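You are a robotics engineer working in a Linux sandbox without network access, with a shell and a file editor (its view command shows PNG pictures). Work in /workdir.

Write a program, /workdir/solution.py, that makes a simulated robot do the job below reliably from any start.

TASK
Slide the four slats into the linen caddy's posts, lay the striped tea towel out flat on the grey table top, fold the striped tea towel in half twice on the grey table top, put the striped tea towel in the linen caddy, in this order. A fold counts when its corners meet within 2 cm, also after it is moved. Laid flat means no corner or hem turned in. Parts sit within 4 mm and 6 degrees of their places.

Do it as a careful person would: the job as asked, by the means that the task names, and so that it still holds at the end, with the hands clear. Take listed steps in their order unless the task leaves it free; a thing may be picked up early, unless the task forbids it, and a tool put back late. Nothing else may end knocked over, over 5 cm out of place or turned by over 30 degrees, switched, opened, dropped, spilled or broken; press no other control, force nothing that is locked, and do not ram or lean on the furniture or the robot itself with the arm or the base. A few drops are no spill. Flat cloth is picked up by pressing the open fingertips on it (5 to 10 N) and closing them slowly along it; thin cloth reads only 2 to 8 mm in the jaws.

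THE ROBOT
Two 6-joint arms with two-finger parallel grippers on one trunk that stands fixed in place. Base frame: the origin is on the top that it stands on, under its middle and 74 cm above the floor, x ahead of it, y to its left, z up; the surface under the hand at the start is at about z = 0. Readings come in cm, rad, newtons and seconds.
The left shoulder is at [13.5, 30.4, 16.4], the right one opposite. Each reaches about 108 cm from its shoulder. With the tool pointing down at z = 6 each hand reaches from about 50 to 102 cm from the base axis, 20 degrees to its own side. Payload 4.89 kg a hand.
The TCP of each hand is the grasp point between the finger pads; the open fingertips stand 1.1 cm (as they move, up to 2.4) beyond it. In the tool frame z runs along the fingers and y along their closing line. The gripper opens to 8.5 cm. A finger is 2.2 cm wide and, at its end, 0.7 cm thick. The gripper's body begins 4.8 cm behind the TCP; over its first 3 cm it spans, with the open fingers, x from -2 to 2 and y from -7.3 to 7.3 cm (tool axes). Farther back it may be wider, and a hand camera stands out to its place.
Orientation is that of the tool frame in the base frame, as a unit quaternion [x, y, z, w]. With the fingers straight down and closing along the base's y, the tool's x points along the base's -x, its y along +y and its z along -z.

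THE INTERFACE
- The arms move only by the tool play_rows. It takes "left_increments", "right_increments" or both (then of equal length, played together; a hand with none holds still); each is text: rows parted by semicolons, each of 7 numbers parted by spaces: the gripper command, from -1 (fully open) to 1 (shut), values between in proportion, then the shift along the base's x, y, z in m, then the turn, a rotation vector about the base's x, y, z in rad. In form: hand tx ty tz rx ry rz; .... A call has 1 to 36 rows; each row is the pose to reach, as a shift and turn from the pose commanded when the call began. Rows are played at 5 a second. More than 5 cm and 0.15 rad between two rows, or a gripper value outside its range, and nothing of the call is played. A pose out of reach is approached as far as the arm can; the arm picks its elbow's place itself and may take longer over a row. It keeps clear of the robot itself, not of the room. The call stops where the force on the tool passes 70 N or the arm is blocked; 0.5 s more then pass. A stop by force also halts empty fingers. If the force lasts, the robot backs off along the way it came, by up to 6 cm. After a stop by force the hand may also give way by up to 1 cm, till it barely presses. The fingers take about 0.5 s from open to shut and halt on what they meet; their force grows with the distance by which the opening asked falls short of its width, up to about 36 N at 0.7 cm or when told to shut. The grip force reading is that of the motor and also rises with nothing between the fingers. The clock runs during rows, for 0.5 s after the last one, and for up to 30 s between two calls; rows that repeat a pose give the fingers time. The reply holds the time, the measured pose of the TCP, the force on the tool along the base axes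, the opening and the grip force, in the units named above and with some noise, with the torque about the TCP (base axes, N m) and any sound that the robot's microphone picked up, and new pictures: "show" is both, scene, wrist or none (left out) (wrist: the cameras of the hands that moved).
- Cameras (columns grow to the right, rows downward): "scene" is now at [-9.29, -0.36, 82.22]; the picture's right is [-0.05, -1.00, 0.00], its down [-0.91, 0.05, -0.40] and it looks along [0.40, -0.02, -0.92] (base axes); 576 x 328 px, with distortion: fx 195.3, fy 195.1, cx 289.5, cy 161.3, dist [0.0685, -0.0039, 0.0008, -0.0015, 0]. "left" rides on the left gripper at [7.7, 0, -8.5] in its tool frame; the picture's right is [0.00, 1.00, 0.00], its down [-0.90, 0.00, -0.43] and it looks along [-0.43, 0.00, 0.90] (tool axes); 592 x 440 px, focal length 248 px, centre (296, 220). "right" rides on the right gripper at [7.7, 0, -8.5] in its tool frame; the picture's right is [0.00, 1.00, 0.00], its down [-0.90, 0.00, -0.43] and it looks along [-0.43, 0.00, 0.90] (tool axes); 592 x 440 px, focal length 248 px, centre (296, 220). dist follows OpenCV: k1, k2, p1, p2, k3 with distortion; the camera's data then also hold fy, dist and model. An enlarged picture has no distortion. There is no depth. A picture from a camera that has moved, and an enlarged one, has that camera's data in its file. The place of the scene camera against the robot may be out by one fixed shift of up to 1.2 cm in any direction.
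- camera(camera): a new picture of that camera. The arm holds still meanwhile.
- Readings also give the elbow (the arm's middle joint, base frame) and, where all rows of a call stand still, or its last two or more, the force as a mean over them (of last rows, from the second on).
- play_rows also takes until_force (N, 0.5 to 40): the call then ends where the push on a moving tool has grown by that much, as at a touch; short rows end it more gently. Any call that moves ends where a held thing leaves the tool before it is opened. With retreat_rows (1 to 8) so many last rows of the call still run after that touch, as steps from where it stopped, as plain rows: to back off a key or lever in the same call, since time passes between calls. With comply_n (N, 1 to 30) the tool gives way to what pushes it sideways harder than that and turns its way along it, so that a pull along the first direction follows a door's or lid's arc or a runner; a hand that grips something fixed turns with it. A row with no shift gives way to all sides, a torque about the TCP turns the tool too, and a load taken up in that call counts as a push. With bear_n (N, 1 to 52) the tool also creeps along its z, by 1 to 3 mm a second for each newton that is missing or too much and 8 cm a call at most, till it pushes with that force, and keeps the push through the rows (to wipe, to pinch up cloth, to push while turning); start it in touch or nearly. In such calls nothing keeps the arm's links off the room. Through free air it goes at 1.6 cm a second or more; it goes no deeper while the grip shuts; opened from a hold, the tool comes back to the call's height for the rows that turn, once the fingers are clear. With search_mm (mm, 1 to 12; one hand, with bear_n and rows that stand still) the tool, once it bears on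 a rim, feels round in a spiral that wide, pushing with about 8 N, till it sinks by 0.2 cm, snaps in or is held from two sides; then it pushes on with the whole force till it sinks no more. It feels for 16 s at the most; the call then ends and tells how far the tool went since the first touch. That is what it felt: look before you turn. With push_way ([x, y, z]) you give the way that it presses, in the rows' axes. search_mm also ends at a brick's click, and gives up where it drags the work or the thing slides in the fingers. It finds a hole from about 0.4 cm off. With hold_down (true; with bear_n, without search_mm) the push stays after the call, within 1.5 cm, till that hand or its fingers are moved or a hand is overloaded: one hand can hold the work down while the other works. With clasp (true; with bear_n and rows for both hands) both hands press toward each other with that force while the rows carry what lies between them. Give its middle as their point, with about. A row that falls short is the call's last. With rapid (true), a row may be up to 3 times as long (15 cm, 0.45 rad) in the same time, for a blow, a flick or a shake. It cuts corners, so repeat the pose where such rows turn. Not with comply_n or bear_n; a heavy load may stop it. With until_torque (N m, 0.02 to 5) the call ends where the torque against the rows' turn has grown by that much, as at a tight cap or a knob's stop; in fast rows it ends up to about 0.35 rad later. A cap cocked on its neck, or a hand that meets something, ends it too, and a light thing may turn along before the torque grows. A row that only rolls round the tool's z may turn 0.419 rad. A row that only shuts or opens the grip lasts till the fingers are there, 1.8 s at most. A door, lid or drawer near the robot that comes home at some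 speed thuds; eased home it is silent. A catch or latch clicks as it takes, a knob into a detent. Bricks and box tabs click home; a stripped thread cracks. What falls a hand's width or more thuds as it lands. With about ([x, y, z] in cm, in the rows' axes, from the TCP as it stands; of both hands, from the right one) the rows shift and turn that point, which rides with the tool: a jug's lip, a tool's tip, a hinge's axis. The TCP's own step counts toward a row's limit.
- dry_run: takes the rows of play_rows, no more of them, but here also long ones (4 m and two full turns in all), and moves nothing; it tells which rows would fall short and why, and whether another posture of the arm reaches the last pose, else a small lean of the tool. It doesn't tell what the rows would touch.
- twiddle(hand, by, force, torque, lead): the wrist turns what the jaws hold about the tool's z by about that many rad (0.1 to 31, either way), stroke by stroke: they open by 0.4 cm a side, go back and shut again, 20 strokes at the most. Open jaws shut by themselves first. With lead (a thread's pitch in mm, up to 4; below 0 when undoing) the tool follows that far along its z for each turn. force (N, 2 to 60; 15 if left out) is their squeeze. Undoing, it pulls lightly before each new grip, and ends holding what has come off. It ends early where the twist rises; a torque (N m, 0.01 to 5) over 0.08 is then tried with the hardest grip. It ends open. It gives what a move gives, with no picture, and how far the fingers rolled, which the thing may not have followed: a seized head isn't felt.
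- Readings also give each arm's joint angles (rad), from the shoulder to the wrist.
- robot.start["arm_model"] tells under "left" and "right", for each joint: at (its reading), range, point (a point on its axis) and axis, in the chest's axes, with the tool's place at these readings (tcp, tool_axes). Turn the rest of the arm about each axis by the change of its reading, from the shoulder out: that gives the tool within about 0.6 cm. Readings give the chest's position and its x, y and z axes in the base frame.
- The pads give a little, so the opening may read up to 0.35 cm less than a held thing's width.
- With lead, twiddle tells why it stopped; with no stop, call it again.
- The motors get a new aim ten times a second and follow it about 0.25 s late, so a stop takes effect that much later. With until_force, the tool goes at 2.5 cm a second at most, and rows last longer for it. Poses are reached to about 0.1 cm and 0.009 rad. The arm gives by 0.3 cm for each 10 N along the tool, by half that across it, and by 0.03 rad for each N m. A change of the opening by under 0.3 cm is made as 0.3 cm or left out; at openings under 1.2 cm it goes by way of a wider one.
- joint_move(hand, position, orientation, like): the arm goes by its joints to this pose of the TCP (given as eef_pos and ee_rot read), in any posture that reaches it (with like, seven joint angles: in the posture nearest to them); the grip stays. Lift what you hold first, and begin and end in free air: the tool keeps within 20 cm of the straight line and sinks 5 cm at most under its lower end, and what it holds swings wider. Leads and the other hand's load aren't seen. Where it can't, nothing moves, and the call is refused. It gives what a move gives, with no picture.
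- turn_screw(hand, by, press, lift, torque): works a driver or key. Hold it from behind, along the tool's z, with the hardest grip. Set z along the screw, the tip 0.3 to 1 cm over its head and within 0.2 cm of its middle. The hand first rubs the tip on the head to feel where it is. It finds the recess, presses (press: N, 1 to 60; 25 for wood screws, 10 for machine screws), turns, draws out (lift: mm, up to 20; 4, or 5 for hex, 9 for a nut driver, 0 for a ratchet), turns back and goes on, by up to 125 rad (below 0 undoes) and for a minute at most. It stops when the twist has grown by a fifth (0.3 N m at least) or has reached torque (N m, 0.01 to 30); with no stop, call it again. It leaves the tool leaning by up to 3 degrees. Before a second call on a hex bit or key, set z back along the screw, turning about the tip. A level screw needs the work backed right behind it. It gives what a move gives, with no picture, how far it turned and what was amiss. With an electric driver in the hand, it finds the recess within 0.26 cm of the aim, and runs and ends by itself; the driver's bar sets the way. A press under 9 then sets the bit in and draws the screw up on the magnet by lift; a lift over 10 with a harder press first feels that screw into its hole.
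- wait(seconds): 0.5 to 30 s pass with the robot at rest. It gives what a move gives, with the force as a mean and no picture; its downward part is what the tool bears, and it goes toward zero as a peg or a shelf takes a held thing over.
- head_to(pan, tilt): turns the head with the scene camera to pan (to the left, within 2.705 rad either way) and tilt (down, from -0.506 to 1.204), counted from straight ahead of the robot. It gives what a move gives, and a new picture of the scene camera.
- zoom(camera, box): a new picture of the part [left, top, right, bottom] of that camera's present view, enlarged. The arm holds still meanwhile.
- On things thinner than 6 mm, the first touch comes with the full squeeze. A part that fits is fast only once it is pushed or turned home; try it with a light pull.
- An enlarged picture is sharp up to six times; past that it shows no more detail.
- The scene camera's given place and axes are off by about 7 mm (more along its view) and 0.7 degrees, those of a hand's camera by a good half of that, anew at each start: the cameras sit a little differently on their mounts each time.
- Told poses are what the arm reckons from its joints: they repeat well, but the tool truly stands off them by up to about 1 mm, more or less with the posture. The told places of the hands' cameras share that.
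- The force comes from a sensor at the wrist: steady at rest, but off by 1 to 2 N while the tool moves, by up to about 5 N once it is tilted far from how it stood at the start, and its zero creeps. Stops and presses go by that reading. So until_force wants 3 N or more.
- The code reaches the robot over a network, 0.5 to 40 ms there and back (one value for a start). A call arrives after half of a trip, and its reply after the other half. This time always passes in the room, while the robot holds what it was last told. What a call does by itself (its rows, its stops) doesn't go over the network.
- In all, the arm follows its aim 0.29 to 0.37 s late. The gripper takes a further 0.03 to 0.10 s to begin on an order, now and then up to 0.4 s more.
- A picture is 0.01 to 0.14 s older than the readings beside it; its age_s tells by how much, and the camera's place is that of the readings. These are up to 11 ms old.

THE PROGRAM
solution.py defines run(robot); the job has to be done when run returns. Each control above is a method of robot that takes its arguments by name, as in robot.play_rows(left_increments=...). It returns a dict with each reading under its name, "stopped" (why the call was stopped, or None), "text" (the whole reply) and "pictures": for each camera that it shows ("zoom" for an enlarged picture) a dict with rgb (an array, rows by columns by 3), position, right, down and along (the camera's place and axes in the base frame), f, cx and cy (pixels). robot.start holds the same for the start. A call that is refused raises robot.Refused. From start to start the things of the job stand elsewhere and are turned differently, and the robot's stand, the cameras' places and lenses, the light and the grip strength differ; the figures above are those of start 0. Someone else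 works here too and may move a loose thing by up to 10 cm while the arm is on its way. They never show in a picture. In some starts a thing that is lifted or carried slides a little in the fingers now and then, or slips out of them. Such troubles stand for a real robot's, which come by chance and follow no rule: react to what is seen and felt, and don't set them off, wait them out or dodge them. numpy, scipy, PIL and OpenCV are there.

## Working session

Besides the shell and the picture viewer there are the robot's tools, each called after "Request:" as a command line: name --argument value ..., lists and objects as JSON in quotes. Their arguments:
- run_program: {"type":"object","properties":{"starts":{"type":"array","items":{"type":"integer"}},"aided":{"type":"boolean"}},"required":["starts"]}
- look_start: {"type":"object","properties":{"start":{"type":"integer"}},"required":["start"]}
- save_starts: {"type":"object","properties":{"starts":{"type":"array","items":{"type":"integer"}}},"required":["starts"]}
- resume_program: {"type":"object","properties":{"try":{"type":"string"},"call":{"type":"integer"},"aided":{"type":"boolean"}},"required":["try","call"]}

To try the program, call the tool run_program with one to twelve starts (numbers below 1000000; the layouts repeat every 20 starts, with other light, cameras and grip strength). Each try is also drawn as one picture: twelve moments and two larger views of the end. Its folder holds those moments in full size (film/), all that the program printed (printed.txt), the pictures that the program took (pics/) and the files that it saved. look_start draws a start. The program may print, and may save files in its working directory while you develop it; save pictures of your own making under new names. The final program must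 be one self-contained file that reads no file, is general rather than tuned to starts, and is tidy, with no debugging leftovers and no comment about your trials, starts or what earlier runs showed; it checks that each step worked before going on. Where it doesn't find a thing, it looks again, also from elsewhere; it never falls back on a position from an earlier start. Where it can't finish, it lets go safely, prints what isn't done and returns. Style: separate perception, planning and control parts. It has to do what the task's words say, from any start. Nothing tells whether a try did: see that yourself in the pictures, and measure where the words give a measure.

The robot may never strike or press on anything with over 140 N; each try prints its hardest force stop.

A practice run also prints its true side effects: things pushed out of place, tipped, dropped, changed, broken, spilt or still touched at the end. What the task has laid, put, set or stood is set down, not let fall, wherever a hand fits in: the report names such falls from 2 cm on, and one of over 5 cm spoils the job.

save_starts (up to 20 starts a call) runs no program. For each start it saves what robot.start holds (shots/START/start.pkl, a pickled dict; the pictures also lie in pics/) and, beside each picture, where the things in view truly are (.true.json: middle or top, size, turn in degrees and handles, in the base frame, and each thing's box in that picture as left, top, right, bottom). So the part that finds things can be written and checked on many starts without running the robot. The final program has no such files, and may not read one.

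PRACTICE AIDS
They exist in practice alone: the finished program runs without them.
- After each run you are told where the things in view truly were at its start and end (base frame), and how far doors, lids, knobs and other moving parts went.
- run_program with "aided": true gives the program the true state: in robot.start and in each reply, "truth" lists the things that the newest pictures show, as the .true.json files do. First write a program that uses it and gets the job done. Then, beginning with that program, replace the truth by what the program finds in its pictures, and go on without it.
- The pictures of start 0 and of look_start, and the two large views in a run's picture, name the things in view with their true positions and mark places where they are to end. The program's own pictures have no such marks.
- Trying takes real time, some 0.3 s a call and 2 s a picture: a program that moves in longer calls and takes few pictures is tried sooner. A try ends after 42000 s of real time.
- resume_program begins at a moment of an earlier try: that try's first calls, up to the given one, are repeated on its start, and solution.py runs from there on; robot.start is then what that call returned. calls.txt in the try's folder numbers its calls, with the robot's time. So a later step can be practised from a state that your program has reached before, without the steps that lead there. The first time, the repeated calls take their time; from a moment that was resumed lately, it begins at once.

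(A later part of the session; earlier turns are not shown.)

Request:
run_program --starts '[40,41,42,43,44,45,46,47,48,49,52,54]' --aided true

```text
start 40: the program ran to its end; ended at 34 s after 22 calls; force stops 0; side effects: none; picture: runs/056_start40/film.png
truly, at the start (base frame, cm): linen caddy middle [49.2, 16.6, 3.2], turned 97.0 degrees; long green slat middle [45.5, 32.9, 3.3], turned 180.0 degrees; short green slat middle [45.5, 36.3, 3.3], turned 180.0 degrees; short green slat middle [45.5, 39.7, 3.3], turned 180.0 degrees; long green slat middle [45.5, 43.1, 3.3], turned 180.0 degrees; striped tea towel middle [44.3, -17.4, 2.1], its own corners [[32.4, -19.8, 0.1], [35.9, -10.3, 0.1], [41.0, -10.1, 0.1], [53.1, -24.0, 0.1]], 21% lying open; grey table top top [27.0, -1.0, 0.0], turned 90.0 degrees; linen caddy top [49.2, 16.6, 0.8], turned 97.0 degrees; slat rack middle [45.5, 38.0, 1.1], turned 90.0 degrees
truly, at the end (base frame, cm): linen caddy middle [49.2, 16.6, 3.2], turned 97.0 degrees; long green slat middle [45.5, 32.9, 3.3], turned 180.0 degrees; short green slat middle [45.5, 36.3, 3.3], turned 180.0 degrees; short green slat middle [45.5, 39.7, 3.3], turned 180.0 degrees; long green slat middle [45.5, 43.1, 3.3], turned 180.0 degrees; grey table top top [27.0, -1.0, 0.0], turned 90.0 degrees; linen caddy top [49.2, 16.6, 0.8], turned 97.0 degrees; slat rack middle [45.5, 38.0, 1.1], turned 90.0 degrees
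FAILED a pose is out of reach

start 41: the program ran to its end; ended at 817 s after 629 calls; force stops 0; side effects: none; picture: runs/056_start41/film.png
truly, at the start (base frame, cm): linen caddy middle [46.4, 8.1, 3.2], turned 91.0 degrees; long green slat middle [46.7, 23.8, 3.3], turned -177.0 degrees; short green slat middle [46.6, 27.2, 3.3], turned -177.0 degrees; short green slat middle [46.4, 30.5, 3.3], turned -177.0 degrees; long green slat middle [46.2, 33.9, 3.3], turned -177.0 degrees; striped tea towel middle [44.3, -27.4, 2.1], its own corners [[32.4, -29.8, 0.1], [35.9, -20.3, 0.1], [41.0, -20.1, 0.1], [53.1, -34.0, 0.1]], 21% lying open; grey table top top [27.0, -11.0, 0.0], turned 90.0 degrees; linen caddy top [46.4, 8.1, 0.8], turned 91.0 degrees; slat rack middle [46.5, 28.9, 1.1], turned 93.0 degrees
truly, at the end (base frame, cm): linen caddy middle [53.7, 4.2, 3.2], turned 75.0 degrees; long green slat middle [50.8, -6.4, 3.3], turned 165.0 degrees; short green slat middle [59.4, 14.0, 3.3], turned -15.0 degrees; short green slat middle [67.2, 0.5, 3.3], turned -105.0 degrees; long green slat middle [50.1, 4.1, 3.3], turned -161.0 degrees; striped tea towel middle [44.3, -27.4, 2.1], its own corners [[32.4, -29.8, 0.1], [35.9, -20.3, 0.1], [41.0, -20.1, 0.1], [53.1, -34.0, 0.1]], 21% lying open; grey table top top [27.0, -11.0, 0.0], turned 90.0 degrees; linen caddy top [53.7, 4.2, 0.8], turned 75.0 degrees
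Trying a slat again: stopped in row 8 (left hand): the held thing left the tool; the commanded pose is now the measured one
Trying a slat again: stopped in row 20 (left hand): the held thing left the tool; the commanded pose is now the measured one
Trying a slat again: the slat doesn't enter the grooves
Trying a slat again: the slat doesn't enter the grooves
Trying a slat again: the slat doesn't enter the grooves
Trying a slat again: stopped in row 4 (left hand): the held thing left the tool; the commanded pose is now the measured one
Trying a slat again: the slat doesn't enter the grooves
FAILED a pose is out of reach

start 42: the program ran to its end; ended at 436 s after 316 calls; force stops 0; side effects: none; picture: runs/056_start42/film.png
truly, at the start (base frame, cm): linen caddy middle [46.8, 7.6, 3.2], turned 90.0 degrees; long green slat middle [46.1, 24.2, 3.3], turned 174.0 degrees; short green slat middle [46.5, 27.6, 3.3], turned 174.0 degrees; short green slat middle [46.9, 30.9, 3.3], turned 174.0 degrees; long green slat middle [47.2, 34.3, 3.3], turned 174.0 degrees; striped tea towel middle [44.3, -27.4, 2.1], its own corners [[32.4, -29.8, 0.1], [35.9, -20.3, 0.1], [41.0, -20.1, 0.1], [53.1, -34.0, 0.1]], 21% lying open; grey table top top [27.0, -11.0, 0.0], turned 90.0 degrees; linen caddy top [46.8, 7.6, 0.8], turned 90.0 degrees; slat rack middle [46.7, 29.3, 1.1], turned 84.0 degrees
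truly, at the end (base frame, cm): linen caddy middle [63.0, 3.1, 3.2], turned 63.0 degrees; long green slat middle [58.0, -6.7, 3.3], turned -27.0 degrees; short green slat middle [75.3, -3.3, 3.3], turned 63.0 degrees; short green slat middle [63.2, -1.1, 2.8], turned 4.0 degrees; long green slat middle [68.0, 8.9, 4.4], turned -25.0 degrees; striped tea towel middle [44.3, -27.4, 2.1], its own corners [[32.4, -29.8, 0.1], [35.9, -20.3, 0.1], [41.0, -20.1, 0.1], [53.1, -34.0, 0.1]], 21% lying open; grey table top top [27.0, -11.0, 0.0], turned 90.0 degrees; linen caddy top [63.0, 3.1, 0.8], turned 63.0 degrees; slat rack middle [59.8, 9.4, 1.9], turned -26.0 degrees
Trying a slat again: the slat doesn't enter the grooves
Trying a slat again: the slat doesn't enter the grooves
FAILED a pose is out of reach

start 43: the program ran to its end; ended at 523 s after 276 calls; force stops 0; side effects: none; picture: runs/056_start43/film.png
truly, at the start (base frame, cm): linen caddy middle [46.7, 8.1, 3.2], turned 89.0 degrees; long green slat middle [48.4, 23.8, 3.3], turned -178.0 degrees; short green slat middle [48.3, 27.2, 3.3], turned -178.0 degrees; short green slat middle [48.2, 30.6, 3.3], turned -178.0 degrees; long green slat middle [48.1, 34.0, 3.3], turned -178.0 degrees; striped tea towel middle [44.3, -27.4, 2.1], its own corners [[32.4, -29.8, 0.1], [35.9, -20.3, 0.1], [41.0, -20.1, 0.1], [53.1, -34.0, 0.1]], 21% lying open; grey table top top [27.0, -11.0, 0.0], turned 90.0 degrees; linen caddy top [46.7, 8.1, 0.8], turned 89.0 degrees; slat rack middle [48.2, 28.9, 1.1], turned 92.0 degrees
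truly, at the end (base frame, cm): linen caddy middle [46.7, 8.0, 3.2], turned 89.0 degrees; long green slat middle [46.6, -3.0, 3.3], turned 179.0 degrees; short green slat middle [60.8, 7.6, 3.3], turned -91.0 degrees; short green slat middle [32.8, 8.2, 3.3], turned -91.0 degrees; long green slat middle [47.0, 18.9, 3.3], turned 179.0 degrees; striped tea towel middle [43.7, 6.9, 1.6], its own corners [[33.1, 1.2, 3.0], [33.6, -0.1, 4.6], [33.0, -0.6, 0.9], [33.5, 1.1, 1.5]], 26% lying open; grey table top top [27.0, -11.0, 0.0], turned 90.0 degrees; linen caddy top [46.7, 8.0, 0.8], turned 89.0 degrees; slat rack middle [48.2, 28.9, 1.1], turned 92.0 degrees
Trying a slat again: stopped in row 14 (left hand): the held thing left the tool; the commanded pose is now the measured one
filled {0, 1, 2, 3}

start 44: the program ran to its end; ended at 513 s after 281 calls; force stops 0; side effects: striped tea towel is still touched; picture: runs/056_start44/film.png
truly, at the start (base frame, cm): linen caddy middle [54.1, 16.8, 3.2], turned 93.0 degrees; long green slat middle [47.8, 34.2, 3.3], turned -173.0 degrees; short green slat middle [47.4, 37.6, 3.3], turned -173.0 degrees; short green slat middle [47.0, 41.0, 3.3], turned -173.0 degrees; long green slat middle [46.6, 44.3, 3.3], turned -173.0 degrees; striped tea towel middle [49.3, -17.4, 2.1], its own corners [[37.4, -19.8, 0.1], [40.9, -10.3, 0.1], [46.0, -10.1, 0.1], [58.1, -24.0, 0.1]], 21% lying open; grey table top top [32.0, -1.0, 0.0], turned 90.0 degrees; linen caddy top [54.1, 16.8, 0.8], turned 93.0 degrees; slat rack middle [47.2, 39.3, 1.1], turned 97.0 degrees
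truly, at the end (base frame, cm): linen caddy middle [54.1, 16.8, 3.2], turned 93.0 degrees; long green slat middle [54.7, 5.9, 3.3], turned -177.0 degrees; short green slat middle [68.0, 17.6, 3.3], turned -87.0 degrees; short green slat middle [40.1, 16.4, 3.3], turned -87.0 degrees; long green slat middle [53.7, 27.8, 3.3], turned -177.0 degrees; striped tea towel middle [69.1, 10.9, 20.0], its own corners [[68.6, 4.3, 30.2], [68.4, 4.3, 30.1], [67.9, 4.9, 31.2], [65.0, 6.9, 28.4]], 6% lying open; grey table top top [32.0, -1.0, 0.0], turned 90.0 degrees; linen caddy top [54.1, 16.8, 0.8], turned 93.0 degrees; slat rack middle [47.2, 39.4, 1.1], turned 97.0 degrees
FAILED a pose is out of reach

start 45: the program ran to its end; ended at 821 s after 502 calls; force stops 0; side effects: none; picture: runs/056_start45/film.png
truly, at the start (base frame, cm): linen caddy middle [45.5, 7.5, 3.2], turned 90.0 degrees; long green slat middle [42.3, 23.8, 3.3], turned 176.0 degrees; short green slat middle [42.6, 27.2, 3.3], turned 176.0 degrees; short green slat middle [42.8, 30.6, 3.3], turned 176.0 degrees; long green slat middle [43.0, 34.0, 3.3], turned 176.0 degrees; striped tea towel middle [44.3, -27.4, 2.1], its own corners [[32.4, -29.8, 0.1], [35.9, -20.3, 0.1], [41.0, -20.1, 0.1], [53.1, -34.0, 0.1]], 21% lying open; grey table top top [27.0, -11.0, 0.0], turned 90.0 degrees; linen caddy top [45.5, 7.5, 0.8], turned 90.0 degrees; slat rack middle [42.7, 28.9, 1.1], turned 86.0 degrees
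truly, at the end (base frame, cm): linen caddy middle [45.3, 7.5, 3.2], turned 90.0 degrees; long green slat middle [45.3, -3.4, 3.3], turned 0.0 degrees; short green slat middle [59.2, 7.4, 3.3], turned 90.0 degrees; short green slat middle [31.4, 7.5, 3.3], turned -90.0 degrees; long green slat middle [45.2, 18.5, 3.3], turned 180.0 degrees; striped tea towel middle [43.5, 6.8, 1.5], its own corners [[38.0, -0.4, 2.3], [42.1, 2.7, 1.5], [31.8, 0.4, 2.4], [33.9, -0.3, 3.5]], 25% lying open; grey table top top [27.0, -11.0, 0.0], turned 90.0 degrees; linen caddy top [45.3, 7.5, 0.8], turned 90.0 degrees; slat rack middle [43.0, 29.0, 1.1], turned 87.0 degrees
Trying a slat again: the slat doesn't enter the grooves
Trying a slat again: stopped in row 4 (left hand): the held thing left the tool; the commanded pose is now the measured one
Trying a slat again: stopped in row 9 (left hand): the held thing left the tool; the commanded pose is now the measured one
Trying a slat again: the slat is not in the fingers
Trying a slat again: the slat is not in the fingers
Trying a slat again: stopped in row 4 (left hand): the held thing left the tool; the commanded pose is now the measured one
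filled {0, 1, 2, 3}

start 46: the program ran to its end; ended at 740 s after 372 calls; force stops 0; side effects: none; picture: runs/056_start46/film.png
truly, at the start (base frame, cm): linen caddy middle [45.5, 7.5, 3.2], turned 90.0 degrees; long green slat middle [44.4, 23.2, 3.3], turned -176.0 degrees; short green slat middle [44.2, 26.6, 3.3], turned -176.0 degrees; short green slat middle [44.0, 30.0, 3.3], turned -176.0 degrees; long green slat middle [43.8, 33.4, 3.3], turned -176.0 degrees; striped tea towel middle [44.3, -27.4, 2.1], its own corners [[32.4, -29.8, 0.1], [35.9, -20.3, 0.1], [41.0, -20.1, 0.1], [53.1, -34.0, 0.1]], 21% lying open; grey table top top [27.0, -11.0, 0.0], turned 90.0 degrees; linen caddy top [45.5, 7.5, 0.8], turned 90.0 degrees; slat rack middle [44.1, 28.3, 1.1], turned 94.0 degrees
truly, at the end (base frame, cm): linen caddy middle [45.5, 7.4, 3.2], turned 90.0 degrees; long green slat middle [45.5, -3.6, 3.3], turned 180.0 degrees; short green slat middle [59.5, 7.1, 3.3], turned -90.0 degrees; short green slat middle [31.6, 7.3, 3.3], turned -90.0 degrees; long green slat middle [45.5, 18.3, 3.3], turned 180.0 degrees; striped tea towel middle [43.2, 6.0, 1.4], its own corners [[32.5, -0.9, 1.6], [32.0, -0.5, 1.7], [32.7, -2.5, 1.8], [32.0, 0.5, 1.7]], 27% lying open; grey table top top [27.0, -11.0, 0.0], turned 90.0 degrees; linen caddy top [45.5, 7.4, 0.8], turned 90.0 degrees; slat rack middle [44.1, 28.0, 1.1], turned 94.0 degrees
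Spreading the towel again: the towel is not in the fingers
filled {0, 1, 2, 3}

start 47: the program ran to its end; ended at 860 s after 473 calls; force stops 0; side effects: none; picture: runs/056_start47/film.png
truly, at the start (base frame, cm): linen caddy middle [40.5, 7.5, 3.2], turned 90.0 degrees; long green slat middle [42.6, 23.0, 3.3], turned -178.0 degrees; short green slat middle [42.5, 26.4, 3.3], turned -178.0 degrees; short green slat middle [42.4, 29.8, 3.3], turned -178.0 degrees; long green slat middle [42.3, 33.2, 3.3], turned -178.0 degrees; striped tea towel middle [39.3, -27.4, 2.1], its own corners [[27.4, -29.8, 0.1], [30.9, -20.3, 0.1], [36.0, -20.1, 0.1], [48.1, -34.0, 0.1]], 21% lying open; grey table top top [22.0, -11.0, 0.0], turned 90.0 degrees; linen caddy top [40.5, 7.5, 0.8], turned 90.0 degrees; slat rack middle [42.4, 28.1, 1.1], turned 92.0 degrees
truly, at the end (base frame, cm): linen caddy middle [39.8, 7.7, 3.2], turned 92.0 degrees; long green slat middle [40.0, -3.3, 3.3], turned -179.0 degrees; short green slat middle [53.7, 8.1, 3.3], turned -89.0 degrees; short green slat middle [25.8, 7.4, 3.3], turned -89.0 degrees; long green slat middle [39.5, 18.6, 3.3], turned -178.0 degrees; striped tea towel middle [43.6, -39.8, 0.1], its own corners [[28.4, -62.9, 1.5], [58.7, -63.2, 0.1], [58.9, -17.5, 0.1], [28.7, -17.7, 1.5]], 100% lying open; grey table top top [22.0, -11.0, 0.0], turned 90.0 degrees; linen caddy top [39.8, 7.7, 0.8], turned 92.0 degrees
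Trying a slat again: the slat doesn't enter the grooves
Trying a slat again: stopped in row 4 (left hand): the held thing left the tool; the commanded pose is now the measured one
FAILED the towel doesn't lie flat

start 48: the program ran to its end; ended at 632 s after 327 calls; force stops 0; side effects: none; picture: runs/056_start48/film.png
truly, at the start (base frame, cm): linen caddy middle [48.4, 7.9, 3.2], turned 92.0 degrees; long green slat middle [44.3, 23.7, 3.3], turned -179.0 degrees; short green slat middle [44.3, 27.1, 3.3], turned -179.0 degrees; short green slat middle [44.2, 30.5, 3.3], turned -179.0 degrees; long green slat middle [44.2, 33.9, 3.3], turned -179.0 degrees; striped tea towel middle [44.3, -27.4, 2.1], its own corners [[32.4, -29.8, 0.1], [35.9, -20.3, 0.1], [41.0, -20.1, 0.1], [53.1, -34.0, 0.1]], 21% lying open; grey table top top [27.0, -11.0, 0.0], turned 90.0 degrees; linen caddy top [48.4, 7.9, 0.8], turned 92.0 degrees; slat rack middle [44.2, 28.8, 1.1], turned 91.0 degrees
truly, at the end (base frame, cm): linen caddy middle [48.4, 7.9, 3.2], turned 92.0 degrees; long green slat middle [48.9, -3.0, 3.3], turned -177.0 degrees; short green slat middle [62.3, 8.4, 3.3], turned 92.0 degrees; short green slat middle [34.4, 7.2, 3.3], turned 92.0 degrees; long green slat middle [48.0, 18.8, 3.3], turned -178.0 degrees; striped tea towel middle [47.2, 5.9, 1.6], its own corners [[38.0, -0.7, 2.5], [39.5, -0.2, 3.7], [35.5, -1.0, 2.0], [39.2, 2.8, 0.9]], 26% lying open; grey table top top [27.0, -11.0, 0.0], turned 90.0 degrees; linen caddy top [48.4, 7.9, 0.8], turned 92.0 degrees; slat rack middle [44.2, 28.6, 1.1], turned 91.0 degrees
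Trying a slat again: stopped in row 4 (left hand): the held thing left the tool; the commanded pose is now the measured one
filled {0, 1, 2, 3}

start 49: the program ran to its end; ended at 685 s after 385 calls; force stops 0; side effects: none; picture: runs/056_start49/film.png
truly, at the start (base frame, cm): linen caddy middle [40.5, 7.5, 3.2], turned 90.0 degrees; long green slat middle [38.7, 22.7, 3.3], turned -179.0 degrees; short green slat middle [38.7, 26.1, 3.3], turned -179.0 degrees; short green slat middle [38.6, 29.5, 3.3], turned -179.0 degrees; long green slat middle [38.6, 32.9, 3.3], turned -179.0 degrees; striped tea towel middle [39.3, -27.4, 2.1], its own corners [[27.4, -29.8, 0.1], [30.9, -20.3, 0.1], [36.0, -20.1, 0.1], [48.1, -34.0, 0.1]], 21% lying open; grey table top top [22.0, -11.0, 0.0], turned 90.0 degrees; linen caddy top [40.5, 7.5, 0.8], turned 90.0 degrees; slat rack middle [38.7, 27.8, 1.1], turned 91.0 degrees
truly, at the end (base frame, cm): linen caddy middle [40.2, 7.4, 3.2], turned 90.0 degrees; long green slat middle [40.4, -3.7, 3.3], turned -180.0 degrees; short green slat middle [54.2, 7.4, 3.3], turned -90.0 degrees; short green slat middle [26.3, 7.1, 3.3], turned -89.0 degrees; long green slat middle [40.2, 18.3, 3.3], turned -179.0 degrees; striped tea towel middle [38.0, 5.8, 1.4], its own corners [[27.0, -0.7, 2.9], [28.2, -0.6, 2.5], [26.7, -0.1, 3.1], [27.5, -1.2, 2.2]], 26% lying open; grey table top top [22.0, -11.0, 0.0], turned 90.0 degrees; linen caddy top [40.2, 7.4, 0.8], turned 90.0 degrees; slat rack middle [38.7, 27.7, 1.1], turned 91.0 degrees
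Trying a slat again: the slat doesn't enter the grooves
filled {0, 1, 2, 3}

start 52: the program ran to its end; ended at 182 s after 125 calls; force stops 0; side effects: none; picture: runs/056_start52/film.png
truly, at the start (base frame, cm): linen caddy middle [50.5, 7.5, 3.2], turned 90.0 degrees; long green slat middle [52.8, 23.3, 3.3], turned 177.0 degrees; short green slat middle [53.0, 26.7, 3.3], turned 177.0 degrees; short green slat middle [53.1, 30.1, 3.3], turned 177.0 degrees; long green slat middle [53.3, 33.5, 3.3], turned 177.0 degrees; striped tea towel middle [49.3, -27.4, 2.1], its own corners [[37.4, -29.8, 0.1], [40.9, -20.3, 0.1], [46.0, -20.1, 0.1], [58.1, -34.0, 0.1]], 21% lying open; grey table top top [32.0, -11.0, 0.0], turned 90.0 degrees; linen caddy top [50.5, 7.5, 0.8], turned 90.0 degrees; slat rack middle [53.0, 28.4, 1.1], turned 87.0 degrees
truly, at the end (base frame, cm): linen caddy middle [50.5, 7.4, 3.2], turned 90.0 degrees; long green slat middle [50.5, -3.6, 3.3], turned 180.0 degrees; short green slat middle [58.6, 7.8, 1.1], turned 93.0 degrees; short green slat middle [53.1, 30.0, 3.3], turned 177.0 degrees; long green slat middle [53.3, 33.4, 3.3], turned 177.0 degrees; striped tea towel middle [49.3, -27.4, 2.1], its own corners [[37.4, -29.8, 0.1], [40.9, -20.3, 0.1], [46.0, -20.1, 0.1], [58.1, -34.0, 0.1]], 21% lying open; grey table top top [32.0, -11.0, 0.0], turned 90.0 degrees; linen caddy top [50.5, 7.4, 0.8], turned 90.0 degrees
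Trying a slat again: stopped in row 15 (left hand): the held thing left the tool; the commanded pose is now the measured one
Trying a slat again: stopped in row 10 (left hand): the held thing left the tool; the commanded pose is now the measured one
FAILED a pose is out of reach

start 54: the program ran to its end; ended at 1109 s after 515 calls; force stops 0; side effects: none; picture: runs/056_start54/film.png
truly, at the start (base frame, cm): linen caddy middle [50.5, 7.5, 3.2], turned 90.0 degrees; long green slat middle [52.5, 23.0, 3.3], turned 176.0 degrees; short green slat middle [52.8, 26.4, 3.3], turned 176.0 degrees; short green slat middle [53.0, 29.8, 3.3], turned 176.0 degrees; long green slat middle [53.3, 33.2, 3.3], turned 176.0 degrees; striped tea towel middle [49.3, -27.4, 2.1], its own corners [[37.4, -29.8, 0.1], [40.9, -20.3, 0.1], [46.0, -20.1, 0.1], [58.1, -34.0, 0.1]], 21% lying open; grey table top top [32.0, -11.0, 0.0], turned 90.0 degrees; linen caddy top [50.5, 7.5, 0.8], turned 90.0 degrees; slat rack middle [52.9, 28.1, 1.1], turned 86.0 degrees
truly, at the end (base frame, cm): linen caddy middle [50.5, 7.5, 3.2], turned 90.0 degrees; long green slat middle [50.6, -3.5, 3.3], turned 180.0 degrees; short green slat middle [64.5, 7.4, 3.3], turned 90.0 degrees; short green slat middle [36.5, 7.5, 3.3], turned 90.0 degrees; long green slat middle [50.6, 18.5, 3.3], turned 180.0 degrees; striped tea towel middle [51.5, -35.0, 0.8], its own corners [[68.4, -22.6, 1.2], [42.8, -9.5, 1.1], [64.9, -46.7, 0.1], [44.7, -60.0, 0.1]], 57% lying open; grey table top top [32.0, -11.0, 0.0], turned 90.0 degrees; linen caddy top [50.5, 7.5, 0.8], turned 90.0 degrees; slat rack middle [52.9, 28.1, 1.1], turned 86.0 degrees
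Spreading the towel again: stopped in row 14 (left hand): the held thing left the tool; the commanded pose is now the measured one
FAILED the towel doesn't lie flat
```

```bash
cd /workdir; ls; ls src dev; wc -l src/*; ls runs | tail -20
```

```text
__pycache__
build.sh
dev
old
pics
runs
shots
solution.py
src
start0
v
dev:
base0.py
base10.py
base11.py
base12.py
base6.py
base7.py
base8.py
base9.py
common.py
e1.py
e2.py
e3.py
e4.py
e5.py
e6.py
e7.py
harness.py
lg.sh
lib.py
looks.py
lp.sh
mont.py
peeks.py
sh.sh
t1.py
t10.py
t11.py
t2.py
t3.py
t4.py
t5.py
t6.py
t7.py
t8.py
t9.py
x1.py
x2.py
x3.py
x4.py
x5.py
x6.py
x7.py
x8.py

src:
00_head.py
10_geometry.py
20_view.py
30_rigid.py
40_cloth.py
50_poses.py
52_slat_plans.py
54_towel_plans.py
60_control.py
70_survey.py
72_slats.py
74_towel.py
   53 src/00_head.py
  107 src/10_geometry.py
   63 src/20_view.py
  307 src/30_rigid.py
  189 src/40_cloth.py
   92 src/50_poses.py
   81 src/52_slat_plans.py
  151 src/54_towel_plans.py
  131 src/60_control.py
  138 src/70_survey.py
  171 src/72_slats.py
  231 src/74_towel.py
 1714 total
048_start1
049_start2
050_start2
051_start2
052_start1
053_start2
054_start1
055_start2
056_start40
056_start41
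056_start42
056_start43
056_start44
056_start45
056_start46
056_start47
056_start48
056_start49
056_start52
056_start54
```

```bash
cd /workdir; cat src/00_head.py src/10_geometry.py src/20_view.py src/50_poses.py
```

```text
"""Build the linen caddy, then spread, fold and stow the tea towel.

Lengths are in cm and angles in rad, in the robot's base frame, unless a name says otherwise.
The file has five parts: geometry, perception, planning, control and the job itself.
"""
import itertools
from collections import Counter
from dataclasses import astuple, dataclass, replace

import cv2
import numpy as np
from scipy import ndimage
from scipy.optimize import least_squares
from scipy.spatial.transform import Rotation

LEFT, RIGHT = "left", "right"
HANDS = (LEFT, RIGHT)
OTHER = {LEFT: RIGHT, RIGHT: LEFT}
UP = np.array([0.0, 0.0, 1.0])

# The arms.
SIDE = {LEFT: 1.0, RIGHT: -1.0}
ARM_BASE = {LEFT: np.array([6.0, 42.0]), RIGHT: np.array([6.0, -42.0])}
ARM_LENGTH = 80.0
WRIST_OFFSET = 13.5
WRIST_RANGE = 2.9
REACH = (28.0, 86.0)

# The gripper and its camera, in the tool frame.
FINGERS_DOWN = Rotation.from_quat([0.0, 1.0, 0.0, 0.0])
FULL_OPENING = 8.5
FINGERTIP = 2.45
FINGER_HALF_WIDTH = 1.1
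CAMERA_PLACE = np.array([7.7, 0.0, -8.5])
CAMERA_AXES = np.array([[0.0, 1.0, 0.0], [-0.9028, 0.0, -0.43], [-0.43, 0.0, 0.9028]])
CLEAR_SIGHT = np.array([-0.15, 0.0, 0.9887])

# The caddy (x along its long side) and its slats.
CADDY_HALF = np.array([14.75, 11.75])
CADDY_FLOOR = 0.8
POST_TOP = 6.4
POST_PLACE = np.array([13.97, 10.97])
POST_HALF = 0.78
SLOT_HALF = 0.37
SLOT_DEPTH = 1.0
LONG_SLAT, SHORT_SLAT = 25.9, 19.9
SLAT_HEIGHT = 5.0
SLAT_THICKNESS = 0.6
SLAT_TOP = CADDY_FLOOR + SLAT_HEIGHT
EDGE_RADIUS = 0.03

# The towel; its stripes run along the long hems.
TOWEL_LONG, TOWEL_SHORT = 46.0, 30.8


# ======================================================================================
# Geometry
# ======================================================================================

def unit(vector):
    vector = np.asarray(vector, float)
    return vector / np.maximum(np.linalg.norm(vector, axis=-1, keepdims=True), 1e-9)


def distance(a, b):
    return float(np.linalg.norm(np.subtract(a, b)))


def heading(vector):
    return float(np.arctan2(vector[1], vector[0]))


def direction(angle):
    return np.array([np.cos(angle), np.sin(angle)])


def left_of(vector):
    return np.array([-vector[1], vector[0]])


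def at_height(xy, z=0.0):
    return np.array([xy[0], xy[1], z], float)


def wrap(angle, period=2 * np.pi):
    return (angle + period / 2) % period - period / 2


def spin(angle):
    return Rotation.from_rotvec(angle * UP)


def main_axis(points):
    return np.linalg.eigh(np.cov(points.T))[1][:, -1]


def block(middle, half, top):
    """The eight corners of an upright block that stands on the table."""
    signs = itertools.product((-1, 1), (-1, 1), (0, 1))
    return np.array([[middle[0] + a * half[0], middle[1] + b * half[1], c * top] for a, b, c in signs])


@dataclass(frozen=True)
class Pose:
    place: np.ndarray
    turn: Rotation

    @property
    def yaw(self):
        return heading(self.turn.apply([1.0, 0.0, 0.0]))

    def outward(self, points):
        """From this frame to the base frame."""
        return self.turn.apply(points) + self.place

    def inward(self, points):
        """From the base frame to this frame."""
        return self.turn.inv().apply(np.asarray(points) - self.place)

    def shifted(self, shift):
        return Pose(self.place + shift, self.turn)

    def nudged(self, change):
        """Moved by a shift and a rotation vector, both in its own axes."""
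        return Pose(self.outward(change[:3]), self.turn * Rotation.from_rotvec(change[3:]))

    def near(self, other, length, angle):
        return distance(self.place, other.place) < length and (self.turn * other.turn.inv()).magnitude() < angle

    def inverse(self):
        return Pose(self.inward(np.zeros(3)), self.turn.inv())

    def __mul__(self, other):
        return Pose(self.outward(other.place), self.turn * other.turn)


@dataclass(frozen=True)
class Grid:
    """A map of the table from above: rows run along x and columns along y."""
    low: tuple
    high: tuple
    cell: float

    @property
    def shape(self):
        return tuple(int(round((b - a) / self.cell)) for a, b in zip(self.low, self.high))

    def places(self, cells):
        return np.add(self.low, np.asarray(cells, float) * self.cell)

    def cells(self, places):
        return (np.asarray(places, float)[..., :2] - self.low) / self.cell

    def points(self, z):
        flat = self.places(np.moveaxis(np.indices(self.shape), 0, -1))
        return np.dstack([flat, np.full(self.shape, z)])

    def sample(self, image, places):
        cells = np.moveaxis(self.cells(places), -1, 0)
        return ndimage.map_coordinates(image.astype(np.float32), cells, order=1)


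# ======================================================================================
# Perception: pictures
# ======================================================================================

@dataclass(frozen=True)
class View:
    """A picture without distortion; the camera's x is its right, y its down, z its view."""
    rgb: np.ndarray
    camera: Pose
    focal: float
    centre: np.ndarray

    @staticmethod
    def of(picture):
        axes = np.array([picture["right"], picture["down"], picture["along"]], float)
        camera = Pose(np.array(picture["position"], float), Rotation.from_matrix(axes.T))
        centre = np.array([picture["cx"], picture["cy"]], float) - 0.5
        return View(np.asarray(picture["rgb"]), camera, float(picture["f"]), centre)

    @property
    def size(self):
        return np.array(self.rgb.shape[1::-1])

    def remounted(self, correction):
        return replace(self, camera=self.camera.nudged(correction))

    def pixels(self, points):
        points = np.asarray(points, float)
        local = self.camera.inward(points.reshape(-1, 3)).reshape(points.shape)
        return self.centre + self.focal * local[..., :2] / np.maximum(local[..., 2:], 0.1)

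    def shows(self, pixels, margin=0):
        return np.all((pixels >= margin) & (pixels <= self.size - 1 - margin), axis=-1)

    def colours(self, pixels):
        return cv2.remap(self.rgb.astype(np.float32), pixels.astype(np.float32), None,
                         cv2.INTER_LINEAR, borderMode=cv2.BORDER_REPLICATE)

    def from_above(self, grid, z):
        """The picture laid on a level plane, and the cells that it covers."""
        pixels = self.pixels(grid.points(z))
        return self.colours(pixels), self.shows(pixels)


LIGHTNESS, WARMTH, GREENNESS = range(3)


def tones(rgb):
    """Lightness, warmth (red over blue) and greenness, on a logarithmic scale."""
    red, green, blue = np.moveaxis(np.log(rgb + 12.0), -1, 0)
    return np.stack([(red + green + blue) / 3, red - blue, green - (0.7 * red + 0.3 * blue)], -1)


def tones_against_table(rgb, seen=None):
    """Tones of a picture, counted from those of the table, which is its commonest greyish colour."""
    tone = tones(cv2.GaussianBlur(rgb.astype(np.float32), (0, 0), 0.7))
    samples = tone.reshape(-1, 3) if seen is None else tone[seen]
    counts, bins = np.histogram(samples[:, WARMTH], np.arange(-0.4, 0.25, 0.02))
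    warmth = bins[np.argmax(ndimage.uniform_filter1d(counts, 3))] + 0.01
    table = samples[np.abs(samples[:, WARMTH] - warmth) < 0.06]
    return tone - np.median(table if len(table) else samples, axis=0)


# ======================================================================================
# Planning: poses and paths of the hands
# ======================================================================================

def hand_pose(place, yaw, pitch=0.0):
    """Fingers down, the camera looking toward yaw; a positive pitch makes it look more steeply."""
    return Pose(np.array(place, float), spin(yaw) * Rotation.from_rotvec([0.0, pitch, 0.0]) * FINGERS_DOWN)


def viewpoint(target, yaw, pitch, stand_off):
    """The pose from which a hand's camera sees the target beside the fingers."""
    turn = hand_pose(target, yaw, pitch).turn
    return Pose(target - turn.apply(stand_off * CLEAR_SIGHT + CAMERA_PLACE), turn)


def tip_reach(width):
    """How far the fingertips stand beyond the TCP at this opening."""
    return FINGERTIP - 0.0243 * max(width - 1.07, 0.0) ** 2


def finger_skin(width):
    """Points on the fingers, in the tool frame; they get thicker toward the gripper's body."""
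    heights = np.linspace(0.0, 7.0, 15)
    thickness = np.interp(heights, [2.0, 3.7, 5.0], [0.8, 1.5, 3.1])
    return np.array([[x * FINGER_HALF_WIDTH, side * (width / 2 + part * thick), tip_reach(width) - height]
                     for height, thick in zip(heights, thickness)
                     for x, side, part in itertools.product((-1, 0, 1), (-1, 1), np.linspace(0, 1, 6))])


def arm_heading(hand, place):
    offset = np.asarray(place)[:2] - ARM_BASE[hand]
    return heading(offset) + SIDE[hand] * np.arcsin(min(WRIST_OFFSET / np.linalg.norm(offset), 1.0))


def wrist_angle(hand, place, yaw):
    return wrap(yaw - arm_heading(hand, place))


def easier_yaw(hand, place, yaw):
    """Of the two yaws with the same closing line, the one that twists the wrist less."""
    return yaw if abs(wrist_angle(hand, place, yaw)) <= np.pi / 2 else wrap(yaw + np.pi)


def within_reach(hand, place):
    return REACH[0] < distance(np.asarray(place)[:2], ARM_BASE[hand]) < REACH[1]


def reach_to_spare(hand, place):
    """How much farther out a hand could go at this height, with its fingers down."""
    stretched = np.sqrt(max(ARM_LENGTH ** 2 - (place[2] + 7.0) ** 2, 0.0)) + 10.0
    return np.hypot(stretched, WRIST_OFFSET) - distance(place[:2], ARM_BASE[hand])


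def yaw_and_lean(hand, pose):
    """A hand's turn as a yaw inside the wrist's range and a lean."""
    turn = pose.turn * FINGERS_DOWN.inv()
    yaw = 2 * np.arctan2(*turn.as_quat()[2:])
    yaw = arm_heading(hand, pose.place) + wrist_angle(hand, pose.place, yaw)
    return np.r_[yaw, (spin(-yaw) * turn).as_rotvec()]


def eased(rows):
    """Fractions of a way that speed up and slow down, and never step farther than 1 / rows."""
    ramp = np.array([0.2, 0.5, 0.8] if rows > 3 else [0.5] if rows > 1 else [])
    steps = np.r_[ramp, np.ones(max(int(np.ceil(rows - 2 * ramp.sum())), 1)), ramp[::-1]]
    return np.cumsum(steps) / steps.sum()


def straight_paths(starts, goals, step):
    """Paths on which the hands arrive together, going at most so many cm in a row."""
    turns = {hand: (yaw_and_lean(hand, starts[hand]), yaw_and_lean(hand, goals[hand])) for hand in goals}
    rows = max(max(distance(starts[hand].place, goals[hand].place), 32 * distance(*turns[hand])) for hand in goals)
    paths = {hand: [] for hand in goals}
    for part, (hand, (first, last)) in itertools.product(eased(rows / step), turns.items()):
        yaw, *lean = first + part * (last - first)
        place = starts[hand].place + part * (goals[hand].place - starts[hand].place)
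        paths[hand].append(Pose(place, spin(yaw) * Rotation.from_rotvec(lean) * FINGERS_DOWN))
    return paths


def paths_through(starts, stages, step):
    paths = {hand: [] for hand in stages[0]}
    for before, stage in zip([starts, *stages], stages):
        for hand, path in straight_paths(before, stage, step).items():
            paths[hand] += path
    return paths


def raised(pose, height):
    return pose.shifted(max(height - pose.place[2], 0.0) * UP)
```

```bash
cd /workdir; cat src/52_slat_plans.py src/60_control.py
```

```text
# ======================================================================================
# Planning: the slats
# ======================================================================================

SLAT_OPENING = 2.2
SLAT_BITE = 1.1
CARRY_HEIGHT = POST_TOP + 1.8

# Shifts along and across a slat, and turns, with which it is offered to the grooves.
GROOVE_SEARCH = [(0, 0, 0), (0, 0.08, 0), (0, -0.08, 0), (0, 0, 0.006), (0, 0, -0.006),
                 (0.3, 0, 0), (-0.3, 0, 0), (0, 0.16, 0), (0, -0.16, 0)]


def slots(caddy):
    """The four slats as they are to sit."""
    x, y = POST_PLACE
    sides = [(LONG_SLAT, 0, -y, 0), (LONG_SLAT, 0, y, 0), (SHORT_SLAT, x, 0, np.pi / 2), (SHORT_SLAT, -x, 0, np.pi / 2)]
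    return [slat_body(length, caddy.pose * Pose(np.array([*xy, SLAT_TOP - SLAT_HEIGHT / 2]), spin(yaw)))
            for length, *xy, yaw in sides]


def sits_in(slat, slot):
    """Whether a slat is within 3.5 mm and a few degrees of this place."""
    aligned = np.abs(np.diag((slot.pose.turn.inv() * slat.pose.turn).as_matrix())).min() > np.cos(0.07)
    return slat_length(slat) == slat_length(slot) and aligned and distance(slat.pose.place, slot.pose.place) < 0.35


@dataclass(frozen=True)
class SlatGrasp:
    """A way to take a slat: lean is how far it is from standing, span the width between the jaws."""
    pose: Pose
    width: float
    span: float
    lean: float
    room: float

    @property
    def by_faces(self):
        return self.span == SLAT_THICKNESS


def slat_grasp(slat, obstacles):
    """Take a standing slat by its faces and a fallen one by its edges, where the fingers have room."""
    along, _, upward = slat.pose.turn.as_matrix().T
    upward = upward if upward[2] > 0 else -upward
    along = along * np.sign(along[:2] @ direction(easier_yaw(LEFT, slat.pose.place, heading(along))))
    over = unit(UP - along[2] * along)
    lean = float(np.arccos(min(upward @ over, 1.0)))
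    if lean < 0.45:
        over, span, width, rise = upward, SLAT_THICKNESS, SLAT_OPENING, SLAT_HEIGHT / 2 - SLAT_BITE
    else:
        span = SLAT_HEIGHT * np.sin(lean) + SLAT_THICKNESS * np.cos(lean)
        lower_corner = (SLAT_THICKNESS * np.sin(lean) - SLAT_HEIGHT * np.cos(lean)) / 2
        width, rise = span + 1.1, lower_corner - 0.45 + tip_reach(span)
    turn = Rotation.from_matrix(np.column_stack([-along, np.cross(over, along), -over]))
    grasps = []
    for offset in (0, 2, -2, 4, -4, 6, -6, 8, -8):
        pose = Pose(slat.pose.place + offset * along + rise * over, turn)
        room = min(thing.gap(pose.outward(finger_skin(width))) for thing in obstacles)
        grasps.append(SlatGrasp(pose, width, span, lean, min(room, 0.2)))
    return max(grasps, key=lambda grasp: grasp.room)


def holding_pose(hand, held, goal, near):
    """The hand's pose, with the fingers down, that puts the middle of a held slat at the goal."""
    yaw = near + wrap(goal.yaw - near, np.pi)
    if abs(wrist_angle(hand, goal.place, yaw)) > WRIST_RANGE - 0.3:
        yaw += np.pi
    pose = hand_pose(goal.place, yaw)
    return pose.shifted(-pose.turn.apply(held))


def handover_poses(place, held):
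    """The hands lean apart, so that the right one meets the edge of the slat that the left holds flat."""
    slat = Pose(place, Rotation.from_rotvec([np.pi / 4, 0.0, 0.0]))
    turn = slat.turn.inv() * FINGERS_DOWN
    aside = held[0] - 6.0 * (1 if held[0] > 0 else -1)
    taker = slat * hand_pose([aside, 0.0, SLAT_HEIGHT / 2 - SLAT_BITE + 0.5], 0.0)
    return Pose(place - turn.apply(held), turn), taker


# ======================================================================================
# Control
# ======================================================================================

MOST_ROWS = 36
CLEAR_HEIGHT = 13.0


class Setback(Exception):
    """A step has not worked; the message says what is amiss."""


class Arms:
    """Moves the two hands and keeps track of what they were last told."""

    def __init__(self, robot):
        self.robot = robot
        self.reading = robot.start
        self.aims = {hand: self.pose(hand) for hand in HANDS}
        self.widths = {hand: min(self.opening(hand), FULL_OPENING) for hand in HANDS}

    def pose(self, hand):
        return Pose(np.array(self.reading[f"{hand}_eef_pos"]), Rotation.from_quat(self.reading[f"{hand}_ee_rot"]))

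    def force(self, hand):
        return np.array(self.reading[f"{hand}_wrist_force"])

    def torque(self, hand):
        return np.array(self.reading[f"{hand}_wrist_torque"])

    def opening(self, hand):
        return float(self.reading[f"{hand}_opening"])

    def row(self, hand, pose, width):
        aim = self.aims[hand]
        numbers = [1 - 2 * width / FULL_OPENING, *(pose.place - aim.place) / 100,
                   *(pose.turn * aim.turn.inv()).as_rotvec()]
        return " ".join(f"{number:.5f}" for number in numbers)

    def follow(self, paths, widths=None, **options):
        """Play paths of equal length, with an opening for each row; returns why they stopped, if so."""
        count = len(next(iter(paths.values())))
        widths = {hand: [self.widths[hand]] * count for hand in paths} | (widths or {})
        for first in range(0, count, MOST_ROWS):
            rows = range(first, min(first + MOST_ROWS, count))
            texts = {f"{hand}_increments": "; ".join(self.row(hand, path[k], widths[hand][k]) for k in rows)
                     for hand, path in paths.items()}
            try:
                self.reading = self.robot.play_rows(**texts, **options)
            except self.robot.Refused as refusal:
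                raise Setback(f"a move was refused: {refusal}") from refusal
            stopped = self.reading["stopped"] or ("out of reach" in self.reading["text"] and "a pose is out of reach")
            for hand, path in paths.items():
                self.aims[hand] = self.pose(hand) if stopped else path[rows[-1]]
                self.widths[hand] = widths[hand][rows[-1]]
            if stopped:
                return stopped
        return None

    def complete(self, paths, width):
        widths = None if width is None else {hand: [width] * len(path) for hand, path in paths.items()}
        stopped = self.follow(paths, widths)
        if stopped:
            raise Setback(stopped)

    def move(self, *stages, step=4.5, width=None):
        """Go straight to each set of poses in turn."""
        self.complete(paths_through(self.aims, stages, step), width)

    def lead(self, *stances, step=2.5, width=None):
        """Take up each of these stances in turn."""
        self.complete(stance_paths([stances[0].of(self.aims), *stances], step), width)

    def travel(self, goals, height=CLEAR_HEIGHT, **options):
        """Go to these poses by a way that keeps above this height."""
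        over = {hand: raised(goal, height) for hand, goal in goals.items()}
        stages = [over, goals] if any(goal.place[2] < height - 0.5 for goal in goals.values()) else [goals]
        if any(self.aims[hand].place[2] < height - 0.5 for hand in goals):
            stages.insert(0, {hand: raised(self.aims[hand], height) for hand in goals})
        self.move(*stages, **options)

    def trim(self, hand, goal):
        """Take out what is left between a hand and its goal."""
        for _ in range(3):
            pose = self.pose(hand)
            if distance(pose.place[:2], goal.place[:2]) < 0.03 and (pose.turn * goal.turn.inv()).magnitude() < 0.003:
                break
            self.aims[hand] = pose
            self.move({hand: goal})

    def shift(self, hands, shift, step=4.5):
        self.move({hand: self.aims[hand].shifted(shift) for hand in hands}, step=step)

    def grip(self, hands, width):
        self.follow({hand: [self.aims[hand]] for hand in hands}, {hand: [width] for hand in hands})

    def rest(self, seconds=0.5):
        self.reading = self.robot.wait(seconds=seconds)

    def push(self, hand, shift, force, step=0.3):
        """Go slowly until the push has grown by this force; tells whether it did."""
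        start = self.aims[hand]
        parts = np.linspace(0, 1, int(np.ceil(np.linalg.norm(shift) / step)) + 1)[1:]
        stopped = self.follow({hand: [start.shifted(part * np.asarray(shift)) for part in parts]}, until_force=force)
        if stopped:
            self.aims[hand] = start.shifted(unit(shift) * ((self.pose(hand).place - start.place) @ unit(shift)))
        return bool(stopped)


class Cameras:
    """Takes enlarged pictures, corrected for how each hand camera truly sits on its mount."""

    def __init__(self, robot, arms):
        self.robot = robot
        self.arms = arms
        self.whole = {name: View.of(picture) for name, picture in robot.start["pictures"].items()}
        self.corrections = {name: np.zeros(6) for name in self.whole}

    def look(self, name, points):
        """A picture of the part of the camera's view that holds these points."""
        whole = self.whole[name]
        if name in HANDS:
            mount = Pose(CAMERA_PLACE, Rotation.from_matrix(CAMERA_AXES.T))
            whole = replace(whole, camera=self.arms.pose(name) * mount)
        pixels = whole.pixels(points)
        low = np.clip(pixels.min(axis=0) - 8, 0, whole.size - 100)
        high = np.clip(pixels.max(axis=0) + 8, low + 60, whole.size)
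        reply = self.robot.zoom(camera=name, box=[int(edge) for edge in (*low, *high)])
        return View.of(reply["pictures"]["zoom"]).remounted(self.corrections[name])
```

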